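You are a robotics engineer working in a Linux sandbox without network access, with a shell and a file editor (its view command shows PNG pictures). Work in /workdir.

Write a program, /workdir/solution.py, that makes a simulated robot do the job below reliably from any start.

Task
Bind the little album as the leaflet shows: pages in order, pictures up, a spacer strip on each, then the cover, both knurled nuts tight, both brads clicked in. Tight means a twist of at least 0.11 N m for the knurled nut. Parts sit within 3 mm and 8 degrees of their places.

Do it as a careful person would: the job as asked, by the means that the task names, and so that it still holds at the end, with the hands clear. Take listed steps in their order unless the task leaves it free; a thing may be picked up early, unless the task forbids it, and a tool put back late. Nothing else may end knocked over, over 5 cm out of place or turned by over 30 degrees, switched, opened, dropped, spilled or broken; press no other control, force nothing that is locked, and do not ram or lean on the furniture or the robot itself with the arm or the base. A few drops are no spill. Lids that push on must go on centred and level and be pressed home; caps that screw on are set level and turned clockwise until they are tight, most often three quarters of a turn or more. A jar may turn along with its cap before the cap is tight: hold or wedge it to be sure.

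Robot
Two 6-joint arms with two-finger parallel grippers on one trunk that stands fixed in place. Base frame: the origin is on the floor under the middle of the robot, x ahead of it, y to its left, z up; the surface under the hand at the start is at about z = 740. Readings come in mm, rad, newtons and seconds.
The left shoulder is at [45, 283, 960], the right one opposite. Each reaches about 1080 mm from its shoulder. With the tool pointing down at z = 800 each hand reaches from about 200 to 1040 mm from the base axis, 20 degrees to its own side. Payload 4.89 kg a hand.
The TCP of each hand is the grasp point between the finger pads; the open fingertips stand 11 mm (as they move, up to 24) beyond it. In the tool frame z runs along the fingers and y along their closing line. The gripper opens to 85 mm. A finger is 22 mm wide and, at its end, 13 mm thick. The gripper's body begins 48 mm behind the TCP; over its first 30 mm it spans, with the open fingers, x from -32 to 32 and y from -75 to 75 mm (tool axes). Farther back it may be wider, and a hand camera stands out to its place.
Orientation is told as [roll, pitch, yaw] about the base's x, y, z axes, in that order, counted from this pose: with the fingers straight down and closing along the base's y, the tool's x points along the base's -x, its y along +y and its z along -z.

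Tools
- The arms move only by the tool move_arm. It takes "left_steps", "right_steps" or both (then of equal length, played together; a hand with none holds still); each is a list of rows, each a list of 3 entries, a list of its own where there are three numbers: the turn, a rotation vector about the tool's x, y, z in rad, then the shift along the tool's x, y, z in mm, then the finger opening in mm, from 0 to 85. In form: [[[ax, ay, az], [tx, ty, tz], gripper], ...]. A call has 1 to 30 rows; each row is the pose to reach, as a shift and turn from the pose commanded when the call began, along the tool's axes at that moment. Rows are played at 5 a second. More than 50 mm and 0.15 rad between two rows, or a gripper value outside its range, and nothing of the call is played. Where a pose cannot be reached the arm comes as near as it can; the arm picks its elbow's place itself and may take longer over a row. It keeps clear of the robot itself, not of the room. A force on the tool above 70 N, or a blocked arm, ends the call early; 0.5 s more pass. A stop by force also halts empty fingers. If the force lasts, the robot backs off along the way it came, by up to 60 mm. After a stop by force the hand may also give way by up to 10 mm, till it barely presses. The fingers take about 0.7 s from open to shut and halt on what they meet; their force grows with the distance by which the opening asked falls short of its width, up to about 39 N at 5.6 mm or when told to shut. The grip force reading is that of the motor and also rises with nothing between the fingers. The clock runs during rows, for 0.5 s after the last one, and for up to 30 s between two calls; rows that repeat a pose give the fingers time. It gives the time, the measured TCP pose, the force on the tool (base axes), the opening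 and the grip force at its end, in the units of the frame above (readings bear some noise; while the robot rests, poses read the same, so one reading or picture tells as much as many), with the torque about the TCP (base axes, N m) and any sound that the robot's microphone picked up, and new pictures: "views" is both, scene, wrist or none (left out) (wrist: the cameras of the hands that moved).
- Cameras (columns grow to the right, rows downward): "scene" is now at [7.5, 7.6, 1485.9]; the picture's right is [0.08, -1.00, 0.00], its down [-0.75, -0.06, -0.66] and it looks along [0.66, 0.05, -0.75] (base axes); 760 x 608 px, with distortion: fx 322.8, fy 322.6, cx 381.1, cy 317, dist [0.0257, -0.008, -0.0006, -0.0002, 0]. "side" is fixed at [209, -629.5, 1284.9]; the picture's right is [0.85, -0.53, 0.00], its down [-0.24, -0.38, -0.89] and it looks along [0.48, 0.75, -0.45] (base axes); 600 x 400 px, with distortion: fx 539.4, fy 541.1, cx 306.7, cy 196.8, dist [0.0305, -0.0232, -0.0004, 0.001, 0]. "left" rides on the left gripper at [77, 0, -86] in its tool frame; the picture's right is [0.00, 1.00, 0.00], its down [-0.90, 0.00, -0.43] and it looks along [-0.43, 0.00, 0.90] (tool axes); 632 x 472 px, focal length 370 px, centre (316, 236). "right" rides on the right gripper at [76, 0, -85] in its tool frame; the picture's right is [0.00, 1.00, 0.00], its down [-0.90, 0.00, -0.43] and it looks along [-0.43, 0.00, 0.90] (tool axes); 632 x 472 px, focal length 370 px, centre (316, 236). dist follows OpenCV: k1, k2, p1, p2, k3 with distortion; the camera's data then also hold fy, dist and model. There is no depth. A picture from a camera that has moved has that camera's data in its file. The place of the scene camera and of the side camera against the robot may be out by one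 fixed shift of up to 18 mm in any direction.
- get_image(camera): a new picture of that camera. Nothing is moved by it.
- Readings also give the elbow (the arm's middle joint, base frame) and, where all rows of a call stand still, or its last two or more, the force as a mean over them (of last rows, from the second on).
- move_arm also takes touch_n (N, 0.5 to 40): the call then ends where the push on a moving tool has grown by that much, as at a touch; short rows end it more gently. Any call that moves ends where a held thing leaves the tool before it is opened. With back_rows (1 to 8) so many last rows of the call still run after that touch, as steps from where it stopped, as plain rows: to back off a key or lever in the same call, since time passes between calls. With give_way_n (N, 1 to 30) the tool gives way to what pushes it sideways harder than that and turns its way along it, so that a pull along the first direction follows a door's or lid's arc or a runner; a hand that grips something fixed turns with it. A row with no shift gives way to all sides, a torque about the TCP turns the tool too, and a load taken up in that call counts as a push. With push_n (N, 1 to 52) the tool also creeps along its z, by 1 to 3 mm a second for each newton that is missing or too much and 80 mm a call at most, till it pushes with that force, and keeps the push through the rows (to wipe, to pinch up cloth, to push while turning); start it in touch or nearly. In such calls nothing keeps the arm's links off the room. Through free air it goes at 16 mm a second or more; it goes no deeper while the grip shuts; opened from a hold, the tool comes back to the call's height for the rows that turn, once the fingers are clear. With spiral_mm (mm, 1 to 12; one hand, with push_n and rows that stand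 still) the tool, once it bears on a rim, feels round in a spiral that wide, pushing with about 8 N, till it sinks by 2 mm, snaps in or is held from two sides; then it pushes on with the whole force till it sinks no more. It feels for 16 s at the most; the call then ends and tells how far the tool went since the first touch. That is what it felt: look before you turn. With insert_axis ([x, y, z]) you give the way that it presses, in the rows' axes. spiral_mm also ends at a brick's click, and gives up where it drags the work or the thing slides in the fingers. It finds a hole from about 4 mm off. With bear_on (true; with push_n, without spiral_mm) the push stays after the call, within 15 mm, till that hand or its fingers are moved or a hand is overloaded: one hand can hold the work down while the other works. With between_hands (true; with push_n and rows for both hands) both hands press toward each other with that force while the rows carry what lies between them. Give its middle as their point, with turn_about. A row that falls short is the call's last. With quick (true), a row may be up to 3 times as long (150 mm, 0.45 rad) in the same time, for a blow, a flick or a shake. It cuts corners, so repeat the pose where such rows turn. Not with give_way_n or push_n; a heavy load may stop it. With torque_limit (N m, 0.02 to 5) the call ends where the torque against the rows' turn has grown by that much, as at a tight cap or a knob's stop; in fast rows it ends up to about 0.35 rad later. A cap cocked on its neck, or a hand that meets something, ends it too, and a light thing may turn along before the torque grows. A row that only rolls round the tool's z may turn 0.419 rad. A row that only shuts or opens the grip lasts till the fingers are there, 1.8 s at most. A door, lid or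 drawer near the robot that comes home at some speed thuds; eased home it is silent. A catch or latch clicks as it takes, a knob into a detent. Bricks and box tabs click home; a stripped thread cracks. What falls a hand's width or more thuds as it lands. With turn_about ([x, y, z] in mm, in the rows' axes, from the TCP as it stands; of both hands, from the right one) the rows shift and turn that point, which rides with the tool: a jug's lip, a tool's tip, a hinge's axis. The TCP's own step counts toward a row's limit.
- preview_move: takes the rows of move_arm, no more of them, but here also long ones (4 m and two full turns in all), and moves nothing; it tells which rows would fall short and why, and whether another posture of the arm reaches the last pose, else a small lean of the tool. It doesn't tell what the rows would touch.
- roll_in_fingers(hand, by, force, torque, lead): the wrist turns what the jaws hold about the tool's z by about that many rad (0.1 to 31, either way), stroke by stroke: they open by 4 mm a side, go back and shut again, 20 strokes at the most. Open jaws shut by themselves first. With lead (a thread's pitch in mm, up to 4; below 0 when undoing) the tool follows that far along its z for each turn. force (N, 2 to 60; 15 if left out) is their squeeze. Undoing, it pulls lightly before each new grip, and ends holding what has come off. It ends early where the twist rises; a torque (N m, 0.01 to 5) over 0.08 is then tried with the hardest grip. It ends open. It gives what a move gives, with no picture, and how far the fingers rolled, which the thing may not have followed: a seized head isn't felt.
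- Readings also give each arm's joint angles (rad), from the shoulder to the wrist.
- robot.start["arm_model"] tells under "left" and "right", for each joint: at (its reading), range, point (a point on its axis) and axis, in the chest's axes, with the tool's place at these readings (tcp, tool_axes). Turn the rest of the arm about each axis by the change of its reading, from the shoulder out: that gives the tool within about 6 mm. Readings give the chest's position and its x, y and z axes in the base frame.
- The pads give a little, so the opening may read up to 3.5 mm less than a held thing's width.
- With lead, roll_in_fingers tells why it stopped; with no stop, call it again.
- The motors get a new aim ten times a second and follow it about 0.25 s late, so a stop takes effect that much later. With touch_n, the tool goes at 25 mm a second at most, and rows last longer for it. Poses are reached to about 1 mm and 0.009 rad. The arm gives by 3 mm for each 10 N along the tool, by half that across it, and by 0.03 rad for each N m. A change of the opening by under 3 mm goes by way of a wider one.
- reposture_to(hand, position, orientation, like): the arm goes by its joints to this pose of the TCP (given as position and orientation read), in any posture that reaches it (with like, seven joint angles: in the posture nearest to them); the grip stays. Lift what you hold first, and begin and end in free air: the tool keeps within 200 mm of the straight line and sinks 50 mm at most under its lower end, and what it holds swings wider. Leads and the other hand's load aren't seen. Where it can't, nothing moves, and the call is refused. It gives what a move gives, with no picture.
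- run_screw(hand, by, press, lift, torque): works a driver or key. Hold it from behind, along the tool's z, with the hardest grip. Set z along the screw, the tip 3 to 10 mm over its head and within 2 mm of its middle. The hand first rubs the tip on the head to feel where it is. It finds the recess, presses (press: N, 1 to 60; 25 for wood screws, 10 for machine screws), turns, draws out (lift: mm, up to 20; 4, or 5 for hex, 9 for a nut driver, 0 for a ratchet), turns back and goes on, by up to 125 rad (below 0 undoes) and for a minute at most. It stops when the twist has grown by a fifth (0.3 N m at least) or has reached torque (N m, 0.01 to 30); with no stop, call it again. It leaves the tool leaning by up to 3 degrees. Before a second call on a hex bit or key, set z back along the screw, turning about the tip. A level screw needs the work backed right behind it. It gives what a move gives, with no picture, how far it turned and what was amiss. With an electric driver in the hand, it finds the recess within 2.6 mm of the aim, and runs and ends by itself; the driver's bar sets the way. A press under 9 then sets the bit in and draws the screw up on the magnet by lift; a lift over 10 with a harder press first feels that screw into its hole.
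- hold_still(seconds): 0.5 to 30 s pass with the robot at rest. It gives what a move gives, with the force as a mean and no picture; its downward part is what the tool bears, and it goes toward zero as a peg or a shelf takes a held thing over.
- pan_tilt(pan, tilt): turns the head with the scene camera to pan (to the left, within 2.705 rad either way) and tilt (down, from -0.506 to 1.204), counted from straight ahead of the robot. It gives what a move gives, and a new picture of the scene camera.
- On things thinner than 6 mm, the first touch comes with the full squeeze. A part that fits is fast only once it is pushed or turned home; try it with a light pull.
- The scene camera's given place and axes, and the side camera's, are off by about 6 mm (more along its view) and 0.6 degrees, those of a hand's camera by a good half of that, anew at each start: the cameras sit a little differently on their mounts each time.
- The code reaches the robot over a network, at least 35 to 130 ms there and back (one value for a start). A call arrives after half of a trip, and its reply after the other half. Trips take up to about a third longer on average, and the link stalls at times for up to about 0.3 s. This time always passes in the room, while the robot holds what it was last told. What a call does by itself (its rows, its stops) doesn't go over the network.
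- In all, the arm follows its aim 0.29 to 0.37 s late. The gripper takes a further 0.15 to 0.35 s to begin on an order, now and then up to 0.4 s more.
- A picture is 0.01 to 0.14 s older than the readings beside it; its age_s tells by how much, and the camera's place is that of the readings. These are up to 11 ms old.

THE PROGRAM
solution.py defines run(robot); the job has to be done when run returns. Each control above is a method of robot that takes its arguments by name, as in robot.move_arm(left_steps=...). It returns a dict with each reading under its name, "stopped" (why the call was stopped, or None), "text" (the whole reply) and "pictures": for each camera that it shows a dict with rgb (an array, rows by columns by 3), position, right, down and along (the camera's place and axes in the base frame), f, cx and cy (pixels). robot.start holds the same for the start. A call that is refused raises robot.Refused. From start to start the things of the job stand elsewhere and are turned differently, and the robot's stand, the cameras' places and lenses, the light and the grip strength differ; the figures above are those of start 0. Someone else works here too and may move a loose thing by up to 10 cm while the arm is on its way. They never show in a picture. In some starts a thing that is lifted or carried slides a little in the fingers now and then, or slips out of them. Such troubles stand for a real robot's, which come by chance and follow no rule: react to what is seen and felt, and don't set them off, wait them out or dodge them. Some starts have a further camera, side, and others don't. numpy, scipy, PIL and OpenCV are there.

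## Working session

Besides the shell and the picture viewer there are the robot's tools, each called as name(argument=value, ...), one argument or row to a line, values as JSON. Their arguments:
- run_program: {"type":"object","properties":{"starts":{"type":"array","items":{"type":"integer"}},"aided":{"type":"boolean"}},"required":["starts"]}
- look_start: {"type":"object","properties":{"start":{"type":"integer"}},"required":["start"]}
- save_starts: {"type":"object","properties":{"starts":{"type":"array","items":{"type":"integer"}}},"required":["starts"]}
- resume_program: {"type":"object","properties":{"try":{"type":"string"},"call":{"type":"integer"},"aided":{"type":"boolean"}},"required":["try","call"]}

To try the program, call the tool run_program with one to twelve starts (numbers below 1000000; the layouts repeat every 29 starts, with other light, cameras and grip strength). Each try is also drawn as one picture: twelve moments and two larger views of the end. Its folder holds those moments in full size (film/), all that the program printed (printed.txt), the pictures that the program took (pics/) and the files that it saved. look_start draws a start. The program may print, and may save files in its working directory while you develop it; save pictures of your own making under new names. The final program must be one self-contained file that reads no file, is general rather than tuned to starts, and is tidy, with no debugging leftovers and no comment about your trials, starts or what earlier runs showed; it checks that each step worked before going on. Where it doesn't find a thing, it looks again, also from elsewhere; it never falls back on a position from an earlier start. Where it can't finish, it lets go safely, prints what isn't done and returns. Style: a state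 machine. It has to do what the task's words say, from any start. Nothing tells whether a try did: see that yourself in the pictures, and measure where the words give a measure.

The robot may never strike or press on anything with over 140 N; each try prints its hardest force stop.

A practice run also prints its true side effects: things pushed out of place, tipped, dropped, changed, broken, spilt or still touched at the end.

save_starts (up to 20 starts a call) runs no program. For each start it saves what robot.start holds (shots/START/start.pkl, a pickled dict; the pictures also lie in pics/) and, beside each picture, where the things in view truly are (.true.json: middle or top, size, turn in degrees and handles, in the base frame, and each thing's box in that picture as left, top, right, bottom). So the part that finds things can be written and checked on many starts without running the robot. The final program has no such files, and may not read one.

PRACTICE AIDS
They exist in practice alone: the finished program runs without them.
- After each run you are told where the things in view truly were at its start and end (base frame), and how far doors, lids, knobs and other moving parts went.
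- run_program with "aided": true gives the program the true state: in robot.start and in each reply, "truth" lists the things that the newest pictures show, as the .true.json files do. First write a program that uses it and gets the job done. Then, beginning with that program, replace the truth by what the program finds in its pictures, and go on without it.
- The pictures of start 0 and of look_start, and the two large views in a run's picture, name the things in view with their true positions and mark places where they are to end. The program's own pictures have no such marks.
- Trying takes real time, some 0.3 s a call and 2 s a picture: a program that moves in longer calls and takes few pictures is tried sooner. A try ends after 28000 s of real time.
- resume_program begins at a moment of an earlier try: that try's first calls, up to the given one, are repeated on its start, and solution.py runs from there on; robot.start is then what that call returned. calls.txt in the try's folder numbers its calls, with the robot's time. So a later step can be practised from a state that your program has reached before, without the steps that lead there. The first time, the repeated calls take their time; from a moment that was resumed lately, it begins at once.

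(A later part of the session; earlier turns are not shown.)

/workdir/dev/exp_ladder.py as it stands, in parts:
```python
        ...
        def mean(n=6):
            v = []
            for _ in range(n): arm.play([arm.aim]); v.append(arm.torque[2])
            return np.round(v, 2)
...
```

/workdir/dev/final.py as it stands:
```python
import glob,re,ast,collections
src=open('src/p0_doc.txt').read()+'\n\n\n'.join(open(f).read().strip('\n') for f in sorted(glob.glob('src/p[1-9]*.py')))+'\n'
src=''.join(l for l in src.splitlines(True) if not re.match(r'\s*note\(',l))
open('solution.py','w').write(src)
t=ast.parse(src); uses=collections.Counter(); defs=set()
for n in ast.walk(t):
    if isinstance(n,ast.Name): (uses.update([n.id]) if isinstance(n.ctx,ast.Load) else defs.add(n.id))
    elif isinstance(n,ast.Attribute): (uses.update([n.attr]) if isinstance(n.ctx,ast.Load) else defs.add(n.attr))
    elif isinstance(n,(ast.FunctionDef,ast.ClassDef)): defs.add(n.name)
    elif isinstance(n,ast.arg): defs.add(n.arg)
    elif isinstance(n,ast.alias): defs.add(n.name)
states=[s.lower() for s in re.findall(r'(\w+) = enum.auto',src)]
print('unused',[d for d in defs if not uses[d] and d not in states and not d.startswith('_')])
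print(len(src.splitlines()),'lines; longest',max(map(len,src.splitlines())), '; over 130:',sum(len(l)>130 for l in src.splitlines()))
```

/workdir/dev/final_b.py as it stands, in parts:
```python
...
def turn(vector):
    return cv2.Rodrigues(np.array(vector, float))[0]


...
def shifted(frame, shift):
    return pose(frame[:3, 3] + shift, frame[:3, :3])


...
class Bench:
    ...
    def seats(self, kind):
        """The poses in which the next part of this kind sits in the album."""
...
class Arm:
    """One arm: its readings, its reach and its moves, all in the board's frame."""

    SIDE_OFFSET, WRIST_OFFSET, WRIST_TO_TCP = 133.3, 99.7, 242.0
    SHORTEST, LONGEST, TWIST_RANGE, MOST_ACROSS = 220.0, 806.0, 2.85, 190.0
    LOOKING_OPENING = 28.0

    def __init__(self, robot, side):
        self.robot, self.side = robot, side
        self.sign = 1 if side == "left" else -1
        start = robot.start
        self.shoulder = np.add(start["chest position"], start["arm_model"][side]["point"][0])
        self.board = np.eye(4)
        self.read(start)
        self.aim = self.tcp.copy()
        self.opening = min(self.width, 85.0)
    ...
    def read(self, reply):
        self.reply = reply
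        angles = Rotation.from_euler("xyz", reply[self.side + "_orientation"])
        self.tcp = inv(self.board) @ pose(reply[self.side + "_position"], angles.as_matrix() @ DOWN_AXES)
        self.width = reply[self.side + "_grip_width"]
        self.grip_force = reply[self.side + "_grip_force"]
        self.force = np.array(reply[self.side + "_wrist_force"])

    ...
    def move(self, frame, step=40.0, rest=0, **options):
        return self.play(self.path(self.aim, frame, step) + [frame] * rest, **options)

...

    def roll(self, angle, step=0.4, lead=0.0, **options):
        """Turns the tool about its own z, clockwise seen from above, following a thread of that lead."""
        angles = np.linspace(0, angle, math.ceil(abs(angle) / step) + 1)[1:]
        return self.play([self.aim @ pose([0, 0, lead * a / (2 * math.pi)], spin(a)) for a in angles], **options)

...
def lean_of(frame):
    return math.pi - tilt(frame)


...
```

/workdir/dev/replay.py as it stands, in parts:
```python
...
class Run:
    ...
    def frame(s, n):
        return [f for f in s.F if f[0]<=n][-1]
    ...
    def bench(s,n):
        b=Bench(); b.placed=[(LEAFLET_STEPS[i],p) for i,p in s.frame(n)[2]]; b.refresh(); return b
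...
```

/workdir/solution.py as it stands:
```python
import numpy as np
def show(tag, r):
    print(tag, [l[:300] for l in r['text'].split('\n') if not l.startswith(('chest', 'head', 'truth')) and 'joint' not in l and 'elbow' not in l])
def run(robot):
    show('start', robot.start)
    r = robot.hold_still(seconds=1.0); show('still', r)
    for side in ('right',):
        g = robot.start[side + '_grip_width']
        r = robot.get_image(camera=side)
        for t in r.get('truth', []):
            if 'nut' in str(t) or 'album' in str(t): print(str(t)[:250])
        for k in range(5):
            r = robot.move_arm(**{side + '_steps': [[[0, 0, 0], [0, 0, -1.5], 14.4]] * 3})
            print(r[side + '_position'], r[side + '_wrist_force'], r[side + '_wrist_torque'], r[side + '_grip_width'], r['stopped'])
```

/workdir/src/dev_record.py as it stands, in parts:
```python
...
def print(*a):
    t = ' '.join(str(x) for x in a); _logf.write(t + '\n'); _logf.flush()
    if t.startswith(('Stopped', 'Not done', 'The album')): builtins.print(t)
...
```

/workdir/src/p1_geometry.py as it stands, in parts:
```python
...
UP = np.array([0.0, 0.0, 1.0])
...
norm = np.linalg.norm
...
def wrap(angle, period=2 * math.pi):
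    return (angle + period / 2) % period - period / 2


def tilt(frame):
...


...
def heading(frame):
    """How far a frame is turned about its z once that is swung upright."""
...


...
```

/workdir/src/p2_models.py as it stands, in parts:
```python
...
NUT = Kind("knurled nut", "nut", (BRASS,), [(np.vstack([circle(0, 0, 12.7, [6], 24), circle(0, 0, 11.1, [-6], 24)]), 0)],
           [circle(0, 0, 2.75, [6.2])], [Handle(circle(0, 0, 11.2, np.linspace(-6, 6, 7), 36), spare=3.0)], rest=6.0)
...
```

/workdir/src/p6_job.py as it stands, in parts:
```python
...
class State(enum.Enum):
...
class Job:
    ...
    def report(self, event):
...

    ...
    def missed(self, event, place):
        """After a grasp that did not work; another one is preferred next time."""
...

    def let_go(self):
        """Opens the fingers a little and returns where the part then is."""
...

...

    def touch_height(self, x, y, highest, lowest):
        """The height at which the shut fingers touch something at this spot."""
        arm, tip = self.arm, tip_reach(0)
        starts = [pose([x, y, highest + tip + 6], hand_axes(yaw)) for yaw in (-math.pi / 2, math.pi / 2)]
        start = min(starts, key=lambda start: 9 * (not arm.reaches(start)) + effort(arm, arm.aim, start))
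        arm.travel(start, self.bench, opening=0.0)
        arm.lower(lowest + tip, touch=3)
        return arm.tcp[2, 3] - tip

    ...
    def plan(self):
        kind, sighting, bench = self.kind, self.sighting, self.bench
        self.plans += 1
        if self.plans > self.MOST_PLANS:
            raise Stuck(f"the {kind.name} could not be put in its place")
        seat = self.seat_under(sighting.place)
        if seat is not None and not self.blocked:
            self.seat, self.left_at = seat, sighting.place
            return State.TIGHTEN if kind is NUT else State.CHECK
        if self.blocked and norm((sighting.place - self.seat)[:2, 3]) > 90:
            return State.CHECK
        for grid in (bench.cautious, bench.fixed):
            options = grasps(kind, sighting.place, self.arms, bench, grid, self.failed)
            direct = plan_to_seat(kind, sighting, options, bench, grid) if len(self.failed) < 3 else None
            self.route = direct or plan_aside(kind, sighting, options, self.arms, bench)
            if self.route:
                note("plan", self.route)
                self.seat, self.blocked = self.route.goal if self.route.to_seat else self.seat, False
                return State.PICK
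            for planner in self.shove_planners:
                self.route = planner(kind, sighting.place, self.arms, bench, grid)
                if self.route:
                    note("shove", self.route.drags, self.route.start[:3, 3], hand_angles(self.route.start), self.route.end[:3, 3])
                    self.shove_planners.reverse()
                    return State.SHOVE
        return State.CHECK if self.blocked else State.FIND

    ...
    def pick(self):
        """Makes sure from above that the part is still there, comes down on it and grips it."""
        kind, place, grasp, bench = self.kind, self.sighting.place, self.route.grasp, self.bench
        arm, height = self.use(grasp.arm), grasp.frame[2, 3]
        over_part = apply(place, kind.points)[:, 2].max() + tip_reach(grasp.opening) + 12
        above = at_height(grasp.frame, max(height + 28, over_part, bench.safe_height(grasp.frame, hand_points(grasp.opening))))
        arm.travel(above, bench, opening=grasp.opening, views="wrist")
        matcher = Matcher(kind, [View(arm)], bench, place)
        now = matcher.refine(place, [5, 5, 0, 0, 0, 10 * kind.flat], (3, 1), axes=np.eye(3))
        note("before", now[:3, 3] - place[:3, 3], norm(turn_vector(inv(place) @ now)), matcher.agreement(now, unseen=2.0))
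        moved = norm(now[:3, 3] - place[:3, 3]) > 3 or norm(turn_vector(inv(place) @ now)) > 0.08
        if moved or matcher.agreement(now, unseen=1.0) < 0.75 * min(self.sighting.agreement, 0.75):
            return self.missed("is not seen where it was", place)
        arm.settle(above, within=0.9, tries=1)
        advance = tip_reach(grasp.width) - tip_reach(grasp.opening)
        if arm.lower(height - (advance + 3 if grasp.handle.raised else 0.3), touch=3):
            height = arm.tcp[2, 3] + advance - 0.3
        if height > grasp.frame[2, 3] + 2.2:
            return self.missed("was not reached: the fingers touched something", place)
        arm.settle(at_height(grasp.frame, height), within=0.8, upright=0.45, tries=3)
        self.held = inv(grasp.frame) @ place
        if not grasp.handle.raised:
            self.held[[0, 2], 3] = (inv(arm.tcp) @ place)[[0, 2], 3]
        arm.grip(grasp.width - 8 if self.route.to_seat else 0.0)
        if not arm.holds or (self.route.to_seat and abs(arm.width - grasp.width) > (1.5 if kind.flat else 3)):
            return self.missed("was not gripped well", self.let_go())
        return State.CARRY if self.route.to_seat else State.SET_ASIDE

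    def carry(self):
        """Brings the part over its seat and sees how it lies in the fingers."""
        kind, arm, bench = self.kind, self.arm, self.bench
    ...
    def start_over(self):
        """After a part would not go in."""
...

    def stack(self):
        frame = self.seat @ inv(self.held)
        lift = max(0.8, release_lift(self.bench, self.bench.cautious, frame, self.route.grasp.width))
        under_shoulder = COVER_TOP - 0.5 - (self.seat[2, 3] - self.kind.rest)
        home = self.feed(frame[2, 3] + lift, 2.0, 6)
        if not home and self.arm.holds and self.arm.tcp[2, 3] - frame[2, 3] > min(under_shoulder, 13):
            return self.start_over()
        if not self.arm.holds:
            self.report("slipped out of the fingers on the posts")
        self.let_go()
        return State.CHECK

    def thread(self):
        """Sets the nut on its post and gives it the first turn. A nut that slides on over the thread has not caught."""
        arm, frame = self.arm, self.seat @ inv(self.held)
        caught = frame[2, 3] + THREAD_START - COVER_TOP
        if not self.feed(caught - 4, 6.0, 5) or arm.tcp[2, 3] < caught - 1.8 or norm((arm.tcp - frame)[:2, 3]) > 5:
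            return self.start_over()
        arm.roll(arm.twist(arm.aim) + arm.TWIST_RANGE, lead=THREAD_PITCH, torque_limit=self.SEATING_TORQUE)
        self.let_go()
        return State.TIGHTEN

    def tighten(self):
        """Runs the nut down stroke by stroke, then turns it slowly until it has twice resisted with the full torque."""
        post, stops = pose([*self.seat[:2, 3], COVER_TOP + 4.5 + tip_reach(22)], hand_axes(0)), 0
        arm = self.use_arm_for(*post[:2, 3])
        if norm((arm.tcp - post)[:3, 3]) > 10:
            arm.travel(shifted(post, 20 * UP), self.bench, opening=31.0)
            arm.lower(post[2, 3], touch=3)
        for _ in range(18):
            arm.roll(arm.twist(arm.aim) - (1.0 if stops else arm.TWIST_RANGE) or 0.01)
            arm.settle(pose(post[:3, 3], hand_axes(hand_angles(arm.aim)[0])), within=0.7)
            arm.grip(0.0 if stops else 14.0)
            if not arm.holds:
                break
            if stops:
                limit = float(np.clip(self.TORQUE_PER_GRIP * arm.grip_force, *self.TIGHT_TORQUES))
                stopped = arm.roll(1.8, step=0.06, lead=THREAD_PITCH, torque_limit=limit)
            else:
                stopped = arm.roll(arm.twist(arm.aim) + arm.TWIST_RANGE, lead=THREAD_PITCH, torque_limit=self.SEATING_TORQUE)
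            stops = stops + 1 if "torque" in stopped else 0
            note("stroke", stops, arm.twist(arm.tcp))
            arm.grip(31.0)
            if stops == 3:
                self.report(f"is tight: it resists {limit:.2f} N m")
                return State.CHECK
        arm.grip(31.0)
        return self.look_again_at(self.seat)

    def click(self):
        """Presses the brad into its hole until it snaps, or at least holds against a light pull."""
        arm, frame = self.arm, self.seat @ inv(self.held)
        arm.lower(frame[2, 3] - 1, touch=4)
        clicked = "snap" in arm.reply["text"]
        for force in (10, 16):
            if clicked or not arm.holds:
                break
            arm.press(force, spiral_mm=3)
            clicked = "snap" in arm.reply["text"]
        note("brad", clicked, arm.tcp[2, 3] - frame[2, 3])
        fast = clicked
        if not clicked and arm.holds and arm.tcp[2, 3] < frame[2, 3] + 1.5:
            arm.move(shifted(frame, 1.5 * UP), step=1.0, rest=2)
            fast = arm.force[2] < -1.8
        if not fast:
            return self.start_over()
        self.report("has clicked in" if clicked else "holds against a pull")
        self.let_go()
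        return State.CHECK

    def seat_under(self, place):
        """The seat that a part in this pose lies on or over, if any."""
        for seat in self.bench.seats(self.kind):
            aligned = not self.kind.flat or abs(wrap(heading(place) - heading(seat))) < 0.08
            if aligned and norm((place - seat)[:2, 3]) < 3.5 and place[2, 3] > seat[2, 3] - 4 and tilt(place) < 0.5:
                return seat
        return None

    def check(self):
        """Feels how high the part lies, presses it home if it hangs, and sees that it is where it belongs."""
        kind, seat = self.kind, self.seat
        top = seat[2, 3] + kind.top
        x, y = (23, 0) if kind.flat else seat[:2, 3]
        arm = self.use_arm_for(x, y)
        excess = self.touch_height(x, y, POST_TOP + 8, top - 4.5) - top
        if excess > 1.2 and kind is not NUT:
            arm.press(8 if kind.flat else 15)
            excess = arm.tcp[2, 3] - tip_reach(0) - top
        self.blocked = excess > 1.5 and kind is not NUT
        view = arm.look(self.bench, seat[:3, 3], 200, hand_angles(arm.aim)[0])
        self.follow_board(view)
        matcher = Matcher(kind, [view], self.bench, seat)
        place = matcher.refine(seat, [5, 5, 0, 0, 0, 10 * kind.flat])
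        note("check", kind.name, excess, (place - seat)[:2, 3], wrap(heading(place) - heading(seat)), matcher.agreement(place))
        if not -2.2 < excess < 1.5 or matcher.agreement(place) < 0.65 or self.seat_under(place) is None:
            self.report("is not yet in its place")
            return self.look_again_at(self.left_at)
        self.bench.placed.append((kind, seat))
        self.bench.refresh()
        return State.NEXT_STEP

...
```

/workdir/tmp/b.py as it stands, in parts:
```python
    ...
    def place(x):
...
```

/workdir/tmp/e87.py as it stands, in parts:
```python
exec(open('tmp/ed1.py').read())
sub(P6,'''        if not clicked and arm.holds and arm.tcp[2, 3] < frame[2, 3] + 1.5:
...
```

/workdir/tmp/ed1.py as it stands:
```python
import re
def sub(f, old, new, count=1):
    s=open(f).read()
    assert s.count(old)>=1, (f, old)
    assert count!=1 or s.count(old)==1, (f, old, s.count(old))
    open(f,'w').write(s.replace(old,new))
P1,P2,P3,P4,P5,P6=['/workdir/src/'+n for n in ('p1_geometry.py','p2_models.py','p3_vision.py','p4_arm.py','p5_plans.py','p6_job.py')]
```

View /workdir/tmp/m.png

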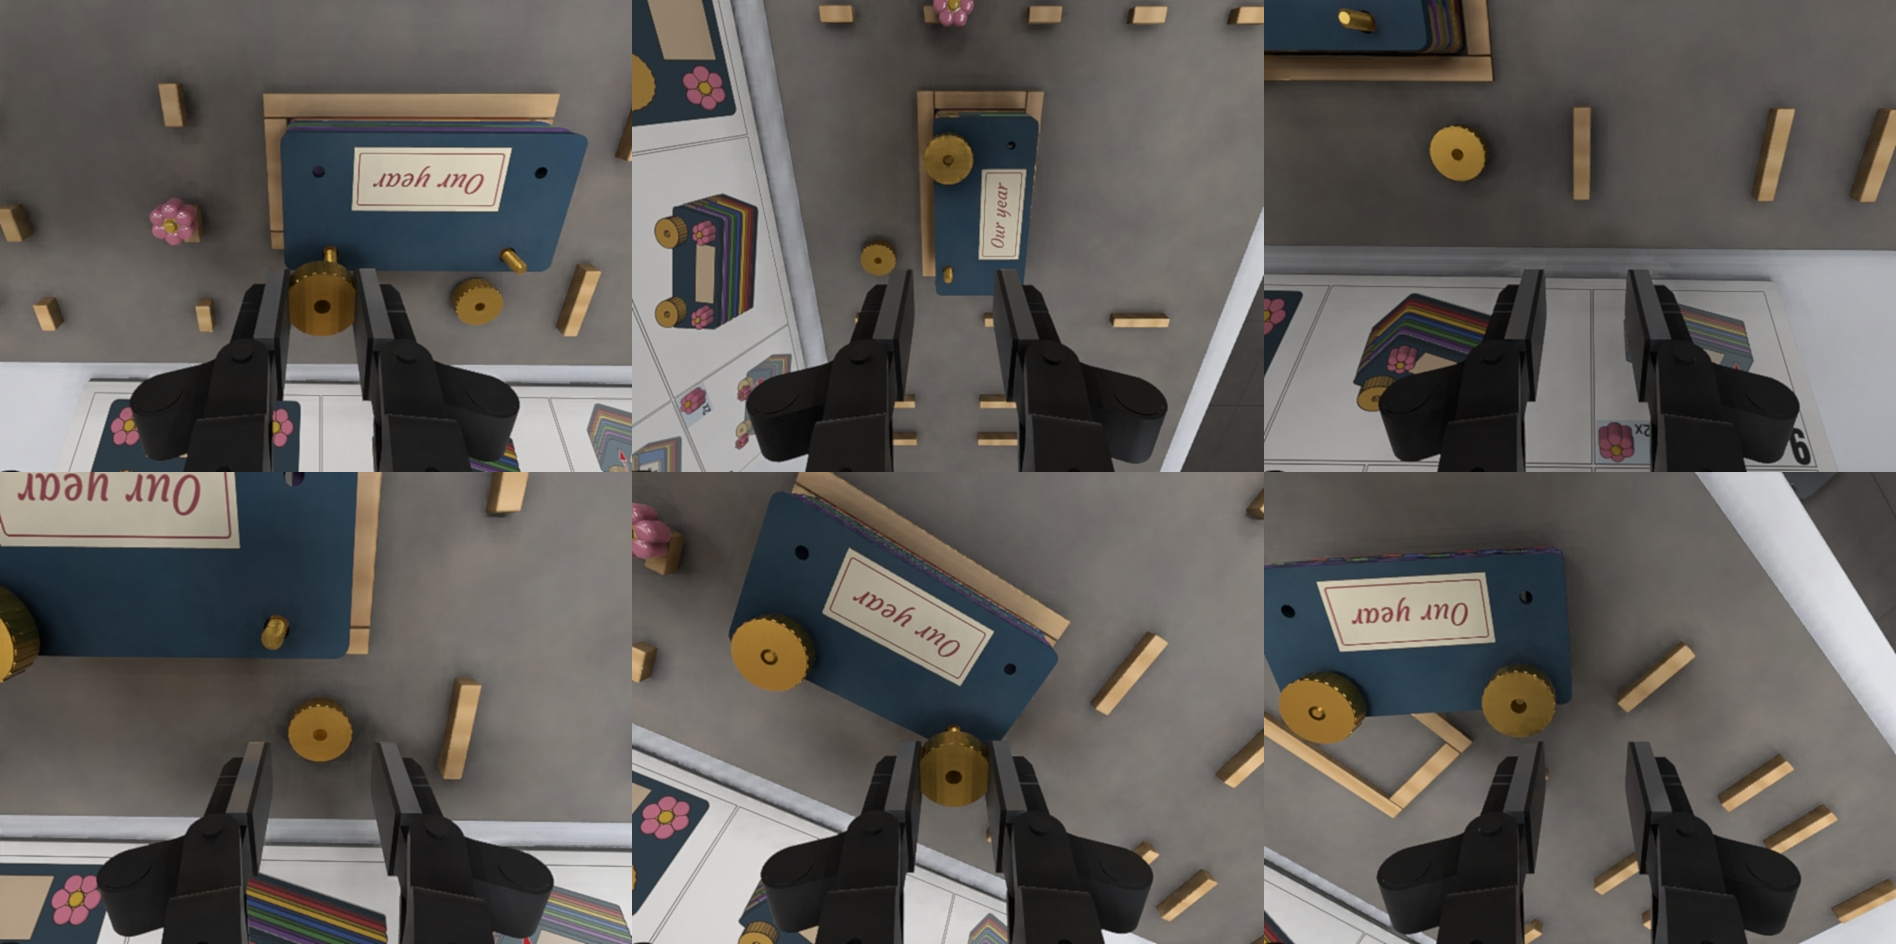

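```bash
cd /workdir && wc -l runs/035_start131/calls.txt; head -3 runs/035_start131/calls.txt; tail -2 runs/035_start131/calls.txt; awk 'NR>1 && $2-p>7 {print $1, $2-p} {p=$2}' runs/035_start131/calls.txt | tr '\n' ';'; echo; ls runs/036_start131/pics | grep png | tail -32 | tr '\n' ' '; echo; grep -n "views" runs/036_start131/log.txt | tail -32 | awk '{print $2}' | tr '\n' ' '
```

```text
536 runs/035_start131/calls.txt
1 2.8 s move_arm
2 5.8 s move_arm
3 9.2 s move_arm
535 1261.8 s move_arm
536 1265.5 s move_arm
28 15.9;44 7.5;168 7.2;312 8.4;314 17.2;390 17.4;425 8.8;443 9.5;450 8.1;478 8.2;
319_right.png 321_left.png 322_left.png 323_left.png 330_left.png 342_left.png 343_left.png 344_left.png 346_right.png 347_right.png 348_right.png 350_right.png 351_right.png 353_right.png 354_right.png 363_right.png 428_right.png 429_right.png 430_right.png 431_right.png 437_right.png 491_right.png 492_right.png 493_right.png 494_right.png 500_right.png 509_right.png 510_right.png 511_right.png 512_right.png 521_right.png 531_right.png 
#274 #276 #277 #278 #285 #296 #297 #298 #300 #301 #302 #303 #304 #306 #307 #315 #377 #378 #379 #380 #386 #437 #438 #439 #440 #446 #455 #456 #457 #458 #466 #476 
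```

```bash
cd /workdir && cat > tmp/t50.py <<'EOF'
import glob,re,ast,numpy as np
for f in sorted(glob.glob('runs/0[123]*/log.txt')):
    L=open(f).read().split('\n')
    for i,l in enumerate(L):
        if l.startswith('THREAD'):
            rows=[]; j=i+1
            while j<len(L) and L[j].startswith(' '):
                m=re.search(r"#\d+ t(\d+) \w n\d+ g\d+ (\{.*?\})? ?(\[.*?\]) (\[.*?\]) w ([\d.]+)",L[j])
                if m: rows.append((m.group(2) or '',np.array(ast.literal_eval(m.group(3))),float(m.group(5)),ast.literal_eval(m.group(4))))
                j+=1
            nxt=L[j].split()[0] if j<len(L) and L[j] else ''
            post=None
            if nxt=='TIGHTEN':
                P=[]
                for k in range(j+1,min(j+14,len(L))):
                    m=re.search(r"g14  (\[.*?\])",L[k])
                    if m: P.append(ast.literal_eval(m.group(1)))
                if P: post=np.mean(P,0)
            if not rows: continue
            feed=[r for r in rows if 'touch' in r[0] or 'push' in r[0]]
            if not feed: continue
            if len(feed)>1 or nxt!='TIGHTEN':
                print(f[5:-8],nxt[:5],'w',rows[0][2],'yaw %.1f'%rows[0][3][2],' '.join(('S' if 'spiral' in r[0] else 'P' if 'push' in r[0] else 'L')+'%.1f'%r[1][2] for r in feed), 'first-post',None if post is None else (feed[0][1]-post)[:2].round(1),'last-post',None if post is None else (feed[-1][1]-post)[:2].round(1))
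            else: print('ok %.1f'%feed[0][1][2], end=' ')
EOF
python tmp/t50.py | sed 's/\(ok [0-9.]* \)*//' | grep -v '^$' | cut -c1-200; python tmp/t50.py | grep -o "ok [0-9.]*" | awk '{print $2}' | sort | uniq -c | awk '{printf "%s×%s ", $2,$1}'
```

```text
017_start58 TIGHT w 22.8 yaw 0.0 L834.5 S827.2 first-post [ 1.4 -0.1] last-post [-0.5  1.2]
017_start74 TIGHT w 21.8 yaw 1.3 L834.7 S827.5 first-post [-1.4  1.3] last-post [-1.   0.5]
017_start81 TIGHT w 23.1 yaw 0.3 L834.1 S826.8 first-post [-1.3 -0.9] last-post [-1.2 -1.5]
018_start29 TIGHT w 22.9 yaw 0.0 L834.0 S827.0 first-post [-0.4  0.7] last-post [0.  0.8]
018_start30 TIGHT w 22.7 yaw 0.5 L834.0 S826.6 first-post [ 1.  -0.5] last-post [-1.3  1.1]
018_start32 TIGHT w 21.2 yaw 0.3 L833.7 S827.1 first-post [0.3 0. ] last-post [-1.2  0.4]
018_start33 TIGHT w 21.6 yaw 0.0 L833.8 S827.9 first-post [1.1 0.1] last-post [ 1.6 -1. ]
018_start44 TIGHT w 21.7 yaw 0.0 L833.4 S827.7 first-post [1.5 1. ] last-post [2.5 1.4]
020_start33 TIGHT w 21.0 yaw 0.0 L834.4 S827.4 first-post [-0.2  1.7] last-post [-0.7  0.8]
020_start44 TIGHT w 21.7 yaw 0.0 L834.1 S827.5 first-post [1.4 1.7] last-post [ 2.7 -0.7]
020_start51 TIGHT w 22.9 yaw 0.3 L833.5 S826.7 first-post [-0.7 -0.6] last-post [2.5 1.1]
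020_start51 TIGHT w 21.1 yaw -0.8 L832.3 S827.4 first-post [ 0.5 -1.4] last-post [-0.9 -1.9]
021_start43 TIGHT w 22.7 yaw 0.0 L834.3 S827.3 first-post [-1.2 -0.2] last-post [ 0.1 -0.9]
022_start42 TIGHT w 23.4 yaw -0.0 L834.4 S831.2 L831.1 S830.3 L830.3 S819.7 first-post [-0.1  0.7] last-post [-8.  -9.9]
023_start39 TIGHT w 21.3 yaw 0.0 L832.7 S830.4 L830.3 S828.1 first-post [0.7 0. ] last-post [-0.7 -1.3]
025_start46 TIGHT w 21.3 yaw 0.3 L833.9 S828.5 first-post [-3.4  0.6] last-post [-2.1 -2.7]
025_start46 TIGHT w 21.6 yaw 0.3 L834.3 S827.1 first-post [-1.4  1. ] last-post [ 0.5 -0.9]
025_start49 TIGHT w 21.3 yaw 0.0 L834.4 S827.4 first-post [ 1.3 -0.5] last-post [-0.2  0.8]
025_start54 TIGHT w 20.6 yaw 0.3 L833.9 S826.7 first-post [0.9 1.9] last-post [1.7 1.1]
025_start57 TIGHT w 23.3 yaw -0.0 L833.6 S826.9 first-post [1.1 1.7] last-post [-0.1 -2. ]
025_start85 TIGHT w 20.9 yaw -0.8 L834.6 S827.8 first-post [1.1 1. ] last-post [ 0.6 -0.7]
026_start61 TIGHT w 21.3 yaw -0.0 L833.6 S827.5 first-post [-0.5  1.5] last-post [ 1.  -0.6]
026_start64 TIGHT w 21.6 yaw 0.3 L834.6 S827.4 first-post [-1.2  1. ] last-post [-0.1  1.4]
026_start71 TIGHT w 23.0 yaw -0.0 L834.7 S827.7 first-post [ 0.8 -0.9] last-post [-0.5  1.7]
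026_start78 TIGHT w 21.2 yaw -0.3 L833.2 S826.9 first-post [0.2 0.9] last-post [ 3.3 -0.6]
027_start62 TIGHT w 22.9 yaw -0.0 L834.8 S827.5 first-post [1.6 0.1] last-post [-0.7  0.2]
027_start68 TIGHT w 21.5 yaw -0.0 L833.4 S828.3 first-post [-0.2  0.8] last-post [-2.3 -1.7]
027_start80 TIGHT w 22.7 yaw -1.3 L838.8 S831.3 first-post [1.5 0.2] last-post [-0.1 -0.4]
027_start86 TIGHT w 23.2 yaw 0.0 L833.1 S827.4 first-post [-0.4  0.3] last-post [ 1.2 -2.8]
028_start63 TIGHT w 21.0 yaw -0.8 L834.6 S827.6 first-post [0.6 0.7] last-post [ 0.3 -0.5]
028_start73 TIGHT w 21.8 yaw 1.3 L835.4 S828.5 first-post [-0.8  0.2] last-post [-0.6 -0.8]
030_start62 TIGHT w 22.2 yaw 1.3 L835.1 S827.8 first-post [-1.2 -1.8] last-post [ 1.5 -0.4]
030_start62 TIGHT w 20.9 yaw -0.0 L833.9 S827.9 first-post [-0.   0.6] last-post [0.4 1.6]
030_start64 TIGHT w 22.2 yaw -0.0 L834.5 S827.7 first-post [-0.5 -0.3] last-post [1.2 1.5]
030_start64 TIGHT w 21.1 yaw 0.3 L833.8 S828.1 first-post [-1.6  0.3] last-post [ 2.1 -1.9]
030_start70 TIGHT w 21.6 yaw -1.0 L833.8 S827.2 first-post [ 0.  -0.3] last-post [ 1.4 -1.5]
030_start77 TIGHT w 22.6 yaw -0.3 L834.9 S827.8 first-post [1.5 0.1] last-post [0.1 0.8]
030_start77 TIGHT w 21.1 yaw -0.3 L834.8 S827.8 first-post [1.2 0.9] last-post [ 0.6 -0.4]
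030_start83 TIGHT w 22.0 yaw 0.3 L835.1 S828.1 first-post [0.5 0.4] last-post [ 0.5 -0.1]
031_start59 TIGHT w 22.9 yaw 0.0 L834.9 S827.6 first-post [0.5 0.5] last-post [-1.3 -0.4]
031_start62 TIGHT w 22.9 yaw -0.0 L832.7 S827.4 first-post [-0.4  0.8] last-post [-2.5 -1.1]
031_start67 TIGHT w 23.4 yaw -0.3 L834.6 S827.7 first-post [-1.9 -0.5] last-post [0.6 0. ]
031_start67 TIGHT w 22.6 yaw -0.0 L834.2 S827.3 first-post [ 1.1 -0.9] last-post [-0.1  0.6]
032_start41 TIGHT w 21.4 yaw -1.0 L834.0 P833.9 L834.0 S826.9 first-post [ 0.7 -0.1] last-post [-0.8 -1.6]
032_start50 TIGHT w 21.5 yaw 0.8 L833.2 P827.2 first-post [ 0.4 -0.7] last-post [ 0.2 -0.7]
033_start33 TIGHT w 21.6 yaw 1.8 L834.9 P834.8 L834.8 S827.6 first-post [-0.6  0.5] last-post [-0.1 -0.2]
033_start37 TIGHT w 22.5 yaw -0.8 L834.7 P834.6 L832.8 S825.9 first-post [ 0.6 -0.5] last-post [-0.1 -1. ]
033_start53 TIGHT w 22.2 yaw -0.0 L835.1 P835.0 L835.1 S828.1 first-post [ 2.2 -1.9] last-post [1.  0.6]
033_start53 TIGHT w 22.9 yaw 0.8 L834.1 P834.0 L834.0 S827.1 first-post [ 0.8 -1.7] last-post [ 0.1 -1.4]
033_start62 TIGHT w 21.4 yaw -0.0 L834.3 P834.2 L834.3 S826.5 first-post [0.4 0.8] last-post [ 0.3 -2.2]
036_start131 TIGHT w 21.4 yaw -0.0 L834.7 P834.9 L834.5 S834.6 L834.2 S827.4 first-post [-0.3 -3.2] last-post [ 2.6 -1. ]
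824.7×1 824.8×1 825.7×1 826.6×1 826.7×2 826.9×4 827.0×3 827.1×5 827.2×6 827.3×8 827.4×8 827.5×6 827.6×4 827.7×7 827.8×8 827.9×10 828.0×9 828.1×1 828.2×5 828.3×1 
```

```bash
cd /workdir && grep -h -B3 "brad False" runs/0[23]*/log.txt | cut -c1-200 | head -12; grep -c "brad True" runs/0[23]*/log.txt | awk -F: '{s+=$2} END {print "true",s}'; cat dev/build.sh; sh dev/build.sh && cat >> solution.py <<'EOF'

def _probe(self, tag):
    arm = self.arm; start = arm.aim.copy(); out = []
    for dz in (1, 2, 3, 4, 6):
        arm.move(shifted(start, dz * UP), step=1.0, rest=4)
        out.append((dz, round(arm.tcp[2, 3] - start[2, 3], 1), arm.reply.get(arm.side + '_mean force'), arm.holds))
    builtins.print(tag, ' '.join('%d:%.1f F%.2f%s' % (a, b, c[2] if c is not None else 99, '' if d else ' LOST') for a, b, c, d in out))
    arm.move(start, step=1.0)
_feed = Job.feed
def _feed2(self, *a):
    r = _feed(self, *a)
    if self.kind in (NUT, COVER) or len(self.bench.placed) < 2: _probe(self, self.kind.name)
    return r
Job.feed = _feed2
_report = Job.report
def _report2(self, event):
    _report(self, event)
    if 'clicked' in event: _probe(self, 'brad')
Job.report = _report2
EOF
```

```text
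   #567 t1342 r n9 g11 {'touch_n': 4} [723.3, 16.2, 828.1] [0.007, 0.197, 0.522] w 18.6 16.9 F [-1.1, -0.3, 1.6] Tz 0.0 ['stopped in row 9 (right hand): the force on the tool changed by as much as was
   #568 t1348 r n5 g11 {'push_n': 10, 'insert_axis': [-0.1956, -0.0022, 0.9807], 'spiral_mm': 3} [721.9, 15.7, 822.7] [-0.002, 0.2, 0.52] w 17.8 16.9 F [0.2, 0.3, 1.9] Tz -0.01 ['the right tool went s
   #569 t1365 r n5 g11 {'push_n': 16, 'insert_axis': [-0.1987, 0.002, 0.9801], 'spiral_mm': 3} [724.7, 16.1, 822.6] [0.004, 0.199, 0.513] w 17.8 16.4 F [-0.3, 2.5, 6.6] Tz 0.0 ['the right tool went si
 * brad False -0.132
true 100
cd /workdir; cat src/p[1-9]*.py src/dev_record.py > solution.py
[ -n "$1" ] && sed -i "s/^DROP = {}/DROP = $1/" solution.py
[ -n "$2" ] && sed -i "s/^TEST = None/TEST = $2/" solution.py
python -c "import solution" && rm -f log.txt; wc -l solution.py
1929 solution.py
```

run_program(
  starts=[15],
  aided=true,
)

```text
start 15: the program ran to its end; ended at 1188 s after 530 calls; force stops 0; side effects: none; picture: runs/038_start15/film.png
truly, at the start (base frame, mm): red page middle [601.0, 200.0, 761.0], turned -90.0 degrees; spacer strip middle [631.0, -476.0, 748.0], turned 123.0 degrees; yellow page middle [498.0, 57.0, 761.0], turned -90.0 degrees; spacer strip middle [530.0, -478.0, 748.0], turned 44.0 degrees; blue page middle [704.0, 57.0, 761.0], turned -90.0 degrees; spacer strip middle [496.0, -293.0, 757.0], turned -102.0 degrees; green page middle [498.0, 200.0, 761.0], turned -90.0 degrees; spacer strip middle [439.0, -252.0, 751.0], turned -77.0 degrees; purple page middle [601.0, 57.0, 761.0], turned -90.0 degrees; spacer strip middle [544.0, -110.0, 751.0], turned 89.0 degrees; front cover middle [704.0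, 200.0, 761.0], turned -90.0 degrees; knurled nut middle [703.0, -47.0, 755.0], turned -41.0 degrees; knurled nut middle [775.0, -385.0, 746.0], turned 103.0 degrees; daisy brad middle [702.0, -333.0, 757.0], turned 177.0 degrees; daisy brad middle [650.0, -204.0, 766.0], turned -121.0 degrees; back cover middle [633.0, -95.0, 778.0], turned -90.0 degrees
truly, at the end (base frame, mm): red page middle [633.0, -95.0, 758.0], turned -90.0 degrees; spacer strip middle [653.0, -95.0, 781.0], turned -90.0 degrees; yellow page middle [633.0, -95.0, 765.0], turned -90.0 degrees; spacer strip middle [654.0, -95.0, 788.0], turned 90.0 degrees; blue page middle [634.0, -95.0, 772.0], turned -90.0 degrees; spacer strip middle [653.0, -94.0, 767.0], turned -90.0 degrees; green page middle [633.0, -95.0, 779.0], turned -90.0 degrees; spacer strip middle [653.0, -94.0, 774.0], turned -90.0 degrees; purple page middle [633.0, -94.0, 786.0], turned -90.0 degrees; spacer strip middle [653.0, -95.0, 760.0], turned 90.0 degrees; front cover middle [633.0, -96.0, 793.0], turned -90.0 degrees; knurled nut middle [653.0, -59.0, 801.0], turned -123.0 degrees; knurled nut middle [653.0, -131.0, 801.0], turned 40.0 degrees; daisy brad middle [619.0, -137.0, 798.0], turned -150.0 degrees; daisy brad middle [619.0, -55.0, 798.0], turned -92.0 degrees; folded teal baby t-shirt middle [607.0, -756.0, 770.0], turned -89.0 degrees
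red page 1:1.1 F-0.13 2:2.6 F-0.05 3:3.5 F-0.08 4:4.7 F-0.06 6:6.6 F-0.24
spacer strip 1:0.7 F0.13 2:1.7 F0.00 3:3.2 F0.15 4:3.7 F-0.03 6:5.7 F-0.03
front cover 1:0.9 F-0.15 2:2.0 F-0.16 3:2.8 F-0.28 4:3.8 F-0.21 6:5.3 F-0.37
knurled nut 1:0.3 F-1.97 2:1.0 F-2.34 3:2.4 F-2.05 4:3.4 F-2.27 6:5.8 F-2.14
knurled nut 1:0.1 F-2.73 2:1.0 F-2.98 3:2.0 F-2.72 4:3.5 F-2.45 6:4.7 F-2.38
brad 1:0.4 F-1.62 2:1.1 F-1.75 3:2.4 F-2.72 4:3.3 F-2.77 6:4.7 F-2.85
brad 1:0.7 F0.25 2:0.9 F-2.46 3:1.9 F-3.21 4:2.9 F-3.01 6:4.9 F-3.18
The album is bound.
```

```bash
cd /workdir && diff -rq src dev/bak6; python - <<'EOF'
exec(open('tmp/ed1.py').read())
sub(P4, '''    def roll(self, angle''', '''    def tug(self):
        """Pulls lightly and tells whether the held part is fast in something. If it is, the tool goes back down."""
        start = self.aim
        self.move(shifted(start, 3 * UP), step=1.0, rest=4)
        fast = self.holds and self.reply.get(self.side + "_mean force", self.force)[2] < -1.2
        if fast:
            self.move(start, step=1.0)
        return fast

    def roll(self, angle''')
sub(P6, '''        if not home and self.arm.holds and self.arm.tcp[2, 3] - frame[2, 3] > min(under_shoulder, 13):
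            return self.start_over()
''', '''        too_high = self.arm.tcp[2, 3] - frame[2, 3] > min(under_shoulder, 13)
        if not home and self.arm.holds and too_high and not self.arm.tug():
            return self.start_over()
''')
sub(P6, '''        """Sets the nut on its post and gives it the first turn. A nut that slides on over the thread has not caught."""''',
 '''        """Sets the nut on its post and gives it the first turn. If it stops at an odd place, a pull tells if it has caught."""''')
sub(P6, '''        if not self.feed(caught - 4, 6.0, 5) or arm.tcp[2, 3] < caught - 1.8 or norm((arm.tcp - frame)[:2, 3]) > 5:
            return self.start_over()
''', '''        on_thread = self.feed(caught - 4, 6.0, 5) and arm.tcp[2, 3] > caught - 1.8 and norm((arm.tcp - frame)[:2, 3]) < 5
        if not on_thread and not (arm.holds and arm.tug()):
            return self.start_over()
''')
sub(P6, '''        fast = clicked
        if not clicked and arm.holds and arm.tcp[2, 3] < frame[2, 3] + 1.5:
            arm.move(shifted(frame, 1.5 * UP), step=1.0, rest=2)
            fast = arm.force[2] < -1.8
        if not fast:
            return self.start_over()
''', '''        if not clicked and not (arm.holds and arm.tug()):
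            return self.start_over()
''')
EOF
grep -n "tug" src/*.py; grep -h -A12 "brad False" runs/0[23]*/log.txt | cut -c1-170
```

```text
src/p4_arm.py:126:    def tug(self):
src/p6_job.py:402:        if not home and self.arm.holds and too_high and not self.arm.tug():
src/p6_job.py:414:        if not on_thread and not (arm.holds and arm.tug()):
src/p6_job.py:458:        if not clicked and not (arm.holds and arm.tug()):
 * brad False -0.132
   #570 t1367 r n5 g11  [724.2, 15.7, 822.7] [-0.002, 0.199, 0.527] w 17.8 16.2 F [1.3, -1.1, 4.5] Tz 0.01 
SET_ASIDE daisy brad #571
   #571 t1369 r n2 g11  [723.1, 15.1, 842.3] [-0.002, 0.203, 0.527] w 17.8 16.4 F [-0.2, 0.0, -0.4] Tz -0.01 
   #572 t1370 r n6 g11  [647.3, 36.2, 796.1] [-0.004, 0.201, 0.527] w 17.8 16.3 F [0.6, 0.5, -0.7] Tz -0.01 
   #573 t1372 r n5 g11 {'touch_n': 2.5} [647.2, 36.2, 781.6] [-0.004, 0.203, 0.527] w 17.8 16.6 F [-0.2, -0.6, 0.1] Tz 0.0 
   #574 t1374 r n1 g26  [647.2, 36.3, 781.7] [-0.004, 0.201, 0.527] w 25.5 0.0 F [-1.1, 0.1, 0.2] Tz 0.05 
FIND daisy brad #575
   #575 t1375 r n2 g26  [647.4, 36.3, 797.2] [-0.004, 0.201, 0.527] w 25.5 0.0 F [-0.5, 0.2, 0.2] Tz -0.03 
   #576 t1378 r n12 g28 {'views': 'wrist'} [702.9, 43.8, 845.2] [-0.003, -0.009, -0.797] w 28.5 0.2 F [0.1, 0.6, -0.1] Tz 0.0 
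   #577 t1379 r n4 g28 {'views': 'wrist'} [624.5, -33.3, 844.6] [0.002, -0.002, -0.798] w 28.5 0.0 F [-0.2, 0.7, -0.1] Tz 0.0 
 * seen daisy brad None
FIND daisy brad #578
```

```bash
cd /workdir && python - <<'EOF'
exec(open('tmp/ed1.py').read())
sub(P4, '''        """Pulls lightly and tells whether the held part is fast in something. If it is, the tool goes back down."""
        start = self.aim
        self.move(shifted(start, 3 * UP), step=1.0, rest=4)
''', '''        """Pulls lightly and tells whether the held part is fast in something. If it is, the tool goes back down."""
        start = shifted(self.aim, self.GIVE * max(self.force[2], 0) * UP)
        self.move(shifted(start, 3 * UP), step=1.0, rest=4)
''')
sub(P4, '''    LOOKING_OPENING = 28.0
''', '''    LOOKING_OPENING = 28.0
    GIVE = 0.3      # how far the arm yields along the tool, in mm for each N
''')
sub(P6, '''            self.seat, self.left_at = seat, sighting.place
            return State.TIGHTEN if kind is NUT else State.CHECK
''', '''            return self.found_in_album(sighting.place)
''')
sub(P6, '''        seat = self.seat_under(sighting.place)
        if seat is not None and not self.blocked:
''', '''        if self.is_on_seat(sighting.place) and not self.blocked:
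''')
sub(P6, '''    def touch_height(self''', '''    def nearest_seat(self, place):
        return min(self.bench.seats(self.kind),
                   key=lambda seat: norm((place - seat)[:2, 3]) + abs(wrap(heading(place) - heading(seat))))

    def is_on_seat(self, place):
        """Whether a part in this pose lies on or over a seat."""
        seat = self.nearest_seat(place)
        aligned = not self.kind.flat or abs(wrap(heading(place) - heading(seat))) < 0.08
        return aligned and norm((place - seat)[:2, 3]) < 3.5 and place[2, 3] > seat[2, 3] - 4 and tilt(place) < 0.5

    def found_in_album(self, place):
        self.seat, self.left_at = self.nearest_seat(place), place
        return State.TIGHTEN if self.kind is NUT else State.CHECK

    def touch_height(self''')
s=open(P6).read()
i=s.index('    def seat_under(self'); j=s.index('    def check(self')
open(P6,'w').write(s[:i]+s[j:])
sub(P6, 'or self.seat_under(place) is None:', 'or not self.is_on_seat(place):')
sub(P6, '''            return self.missed("was not gripped well", self.let_go())
''', '''            return self.missed("was not gripped well", self.let_go())
        if norm(place[:2, 3]) < 60 and arm.tug():
            self.report("is fast in the album")
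            return self.found_in_album(self.let_go())
''')
sub(P6, '''        if norm((arm.tcp - post)[:3, 3]) > 10:
''', '''        if norm((arm.tcp - post)[:3, 3]) > 10 or lean_of(arm.tcp) > 0.1:
''')
EOF
grep -n "seat_under" src/* tmp/t9.py; sed -n 1,98p src/p1_geometry.py | grep -n -A3 "def wrap\|def heading\|def tilt"; cat src/p0_doc.txt; python dev/final.py && cp solution.py dev/final_c.py && python -c "import solution"
```

```text
65:def wrap(angle, period=2 * math.pi):
66-    return (angle + period / 2) % period - period / 2
67-
68-
69:def tilt(frame):
70-    return math.acos(np.clip(frame[2, 2], -1, 1))
71-
72-
--
79:def heading(frame):
80-    """How far a frame is turned about its z once that is swung upright."""
81-    level = turn(swing(frame[:3, 2], UP)) @ frame[:3, :3]
82-    return math.atan2(level[1, 0], level[0, 0])
"""Binds the little album: five pages, a spacer strip on each, the cover, two knurled nuts and two brads.

The head camera finds the project board, and each hand camera then measures it. For every step the part is
looked for, measured from two sides, taken, brought to the album, put in its place and checked by touch and
by sight. A part that lies badly is first set aside or slid into the open; one that was moved or dropped is
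looked for again. The steps are the states of the class Job at the end of this file.
"""

unused ['numpy']
1872 lines; longest 130 ; over 130: 0
```

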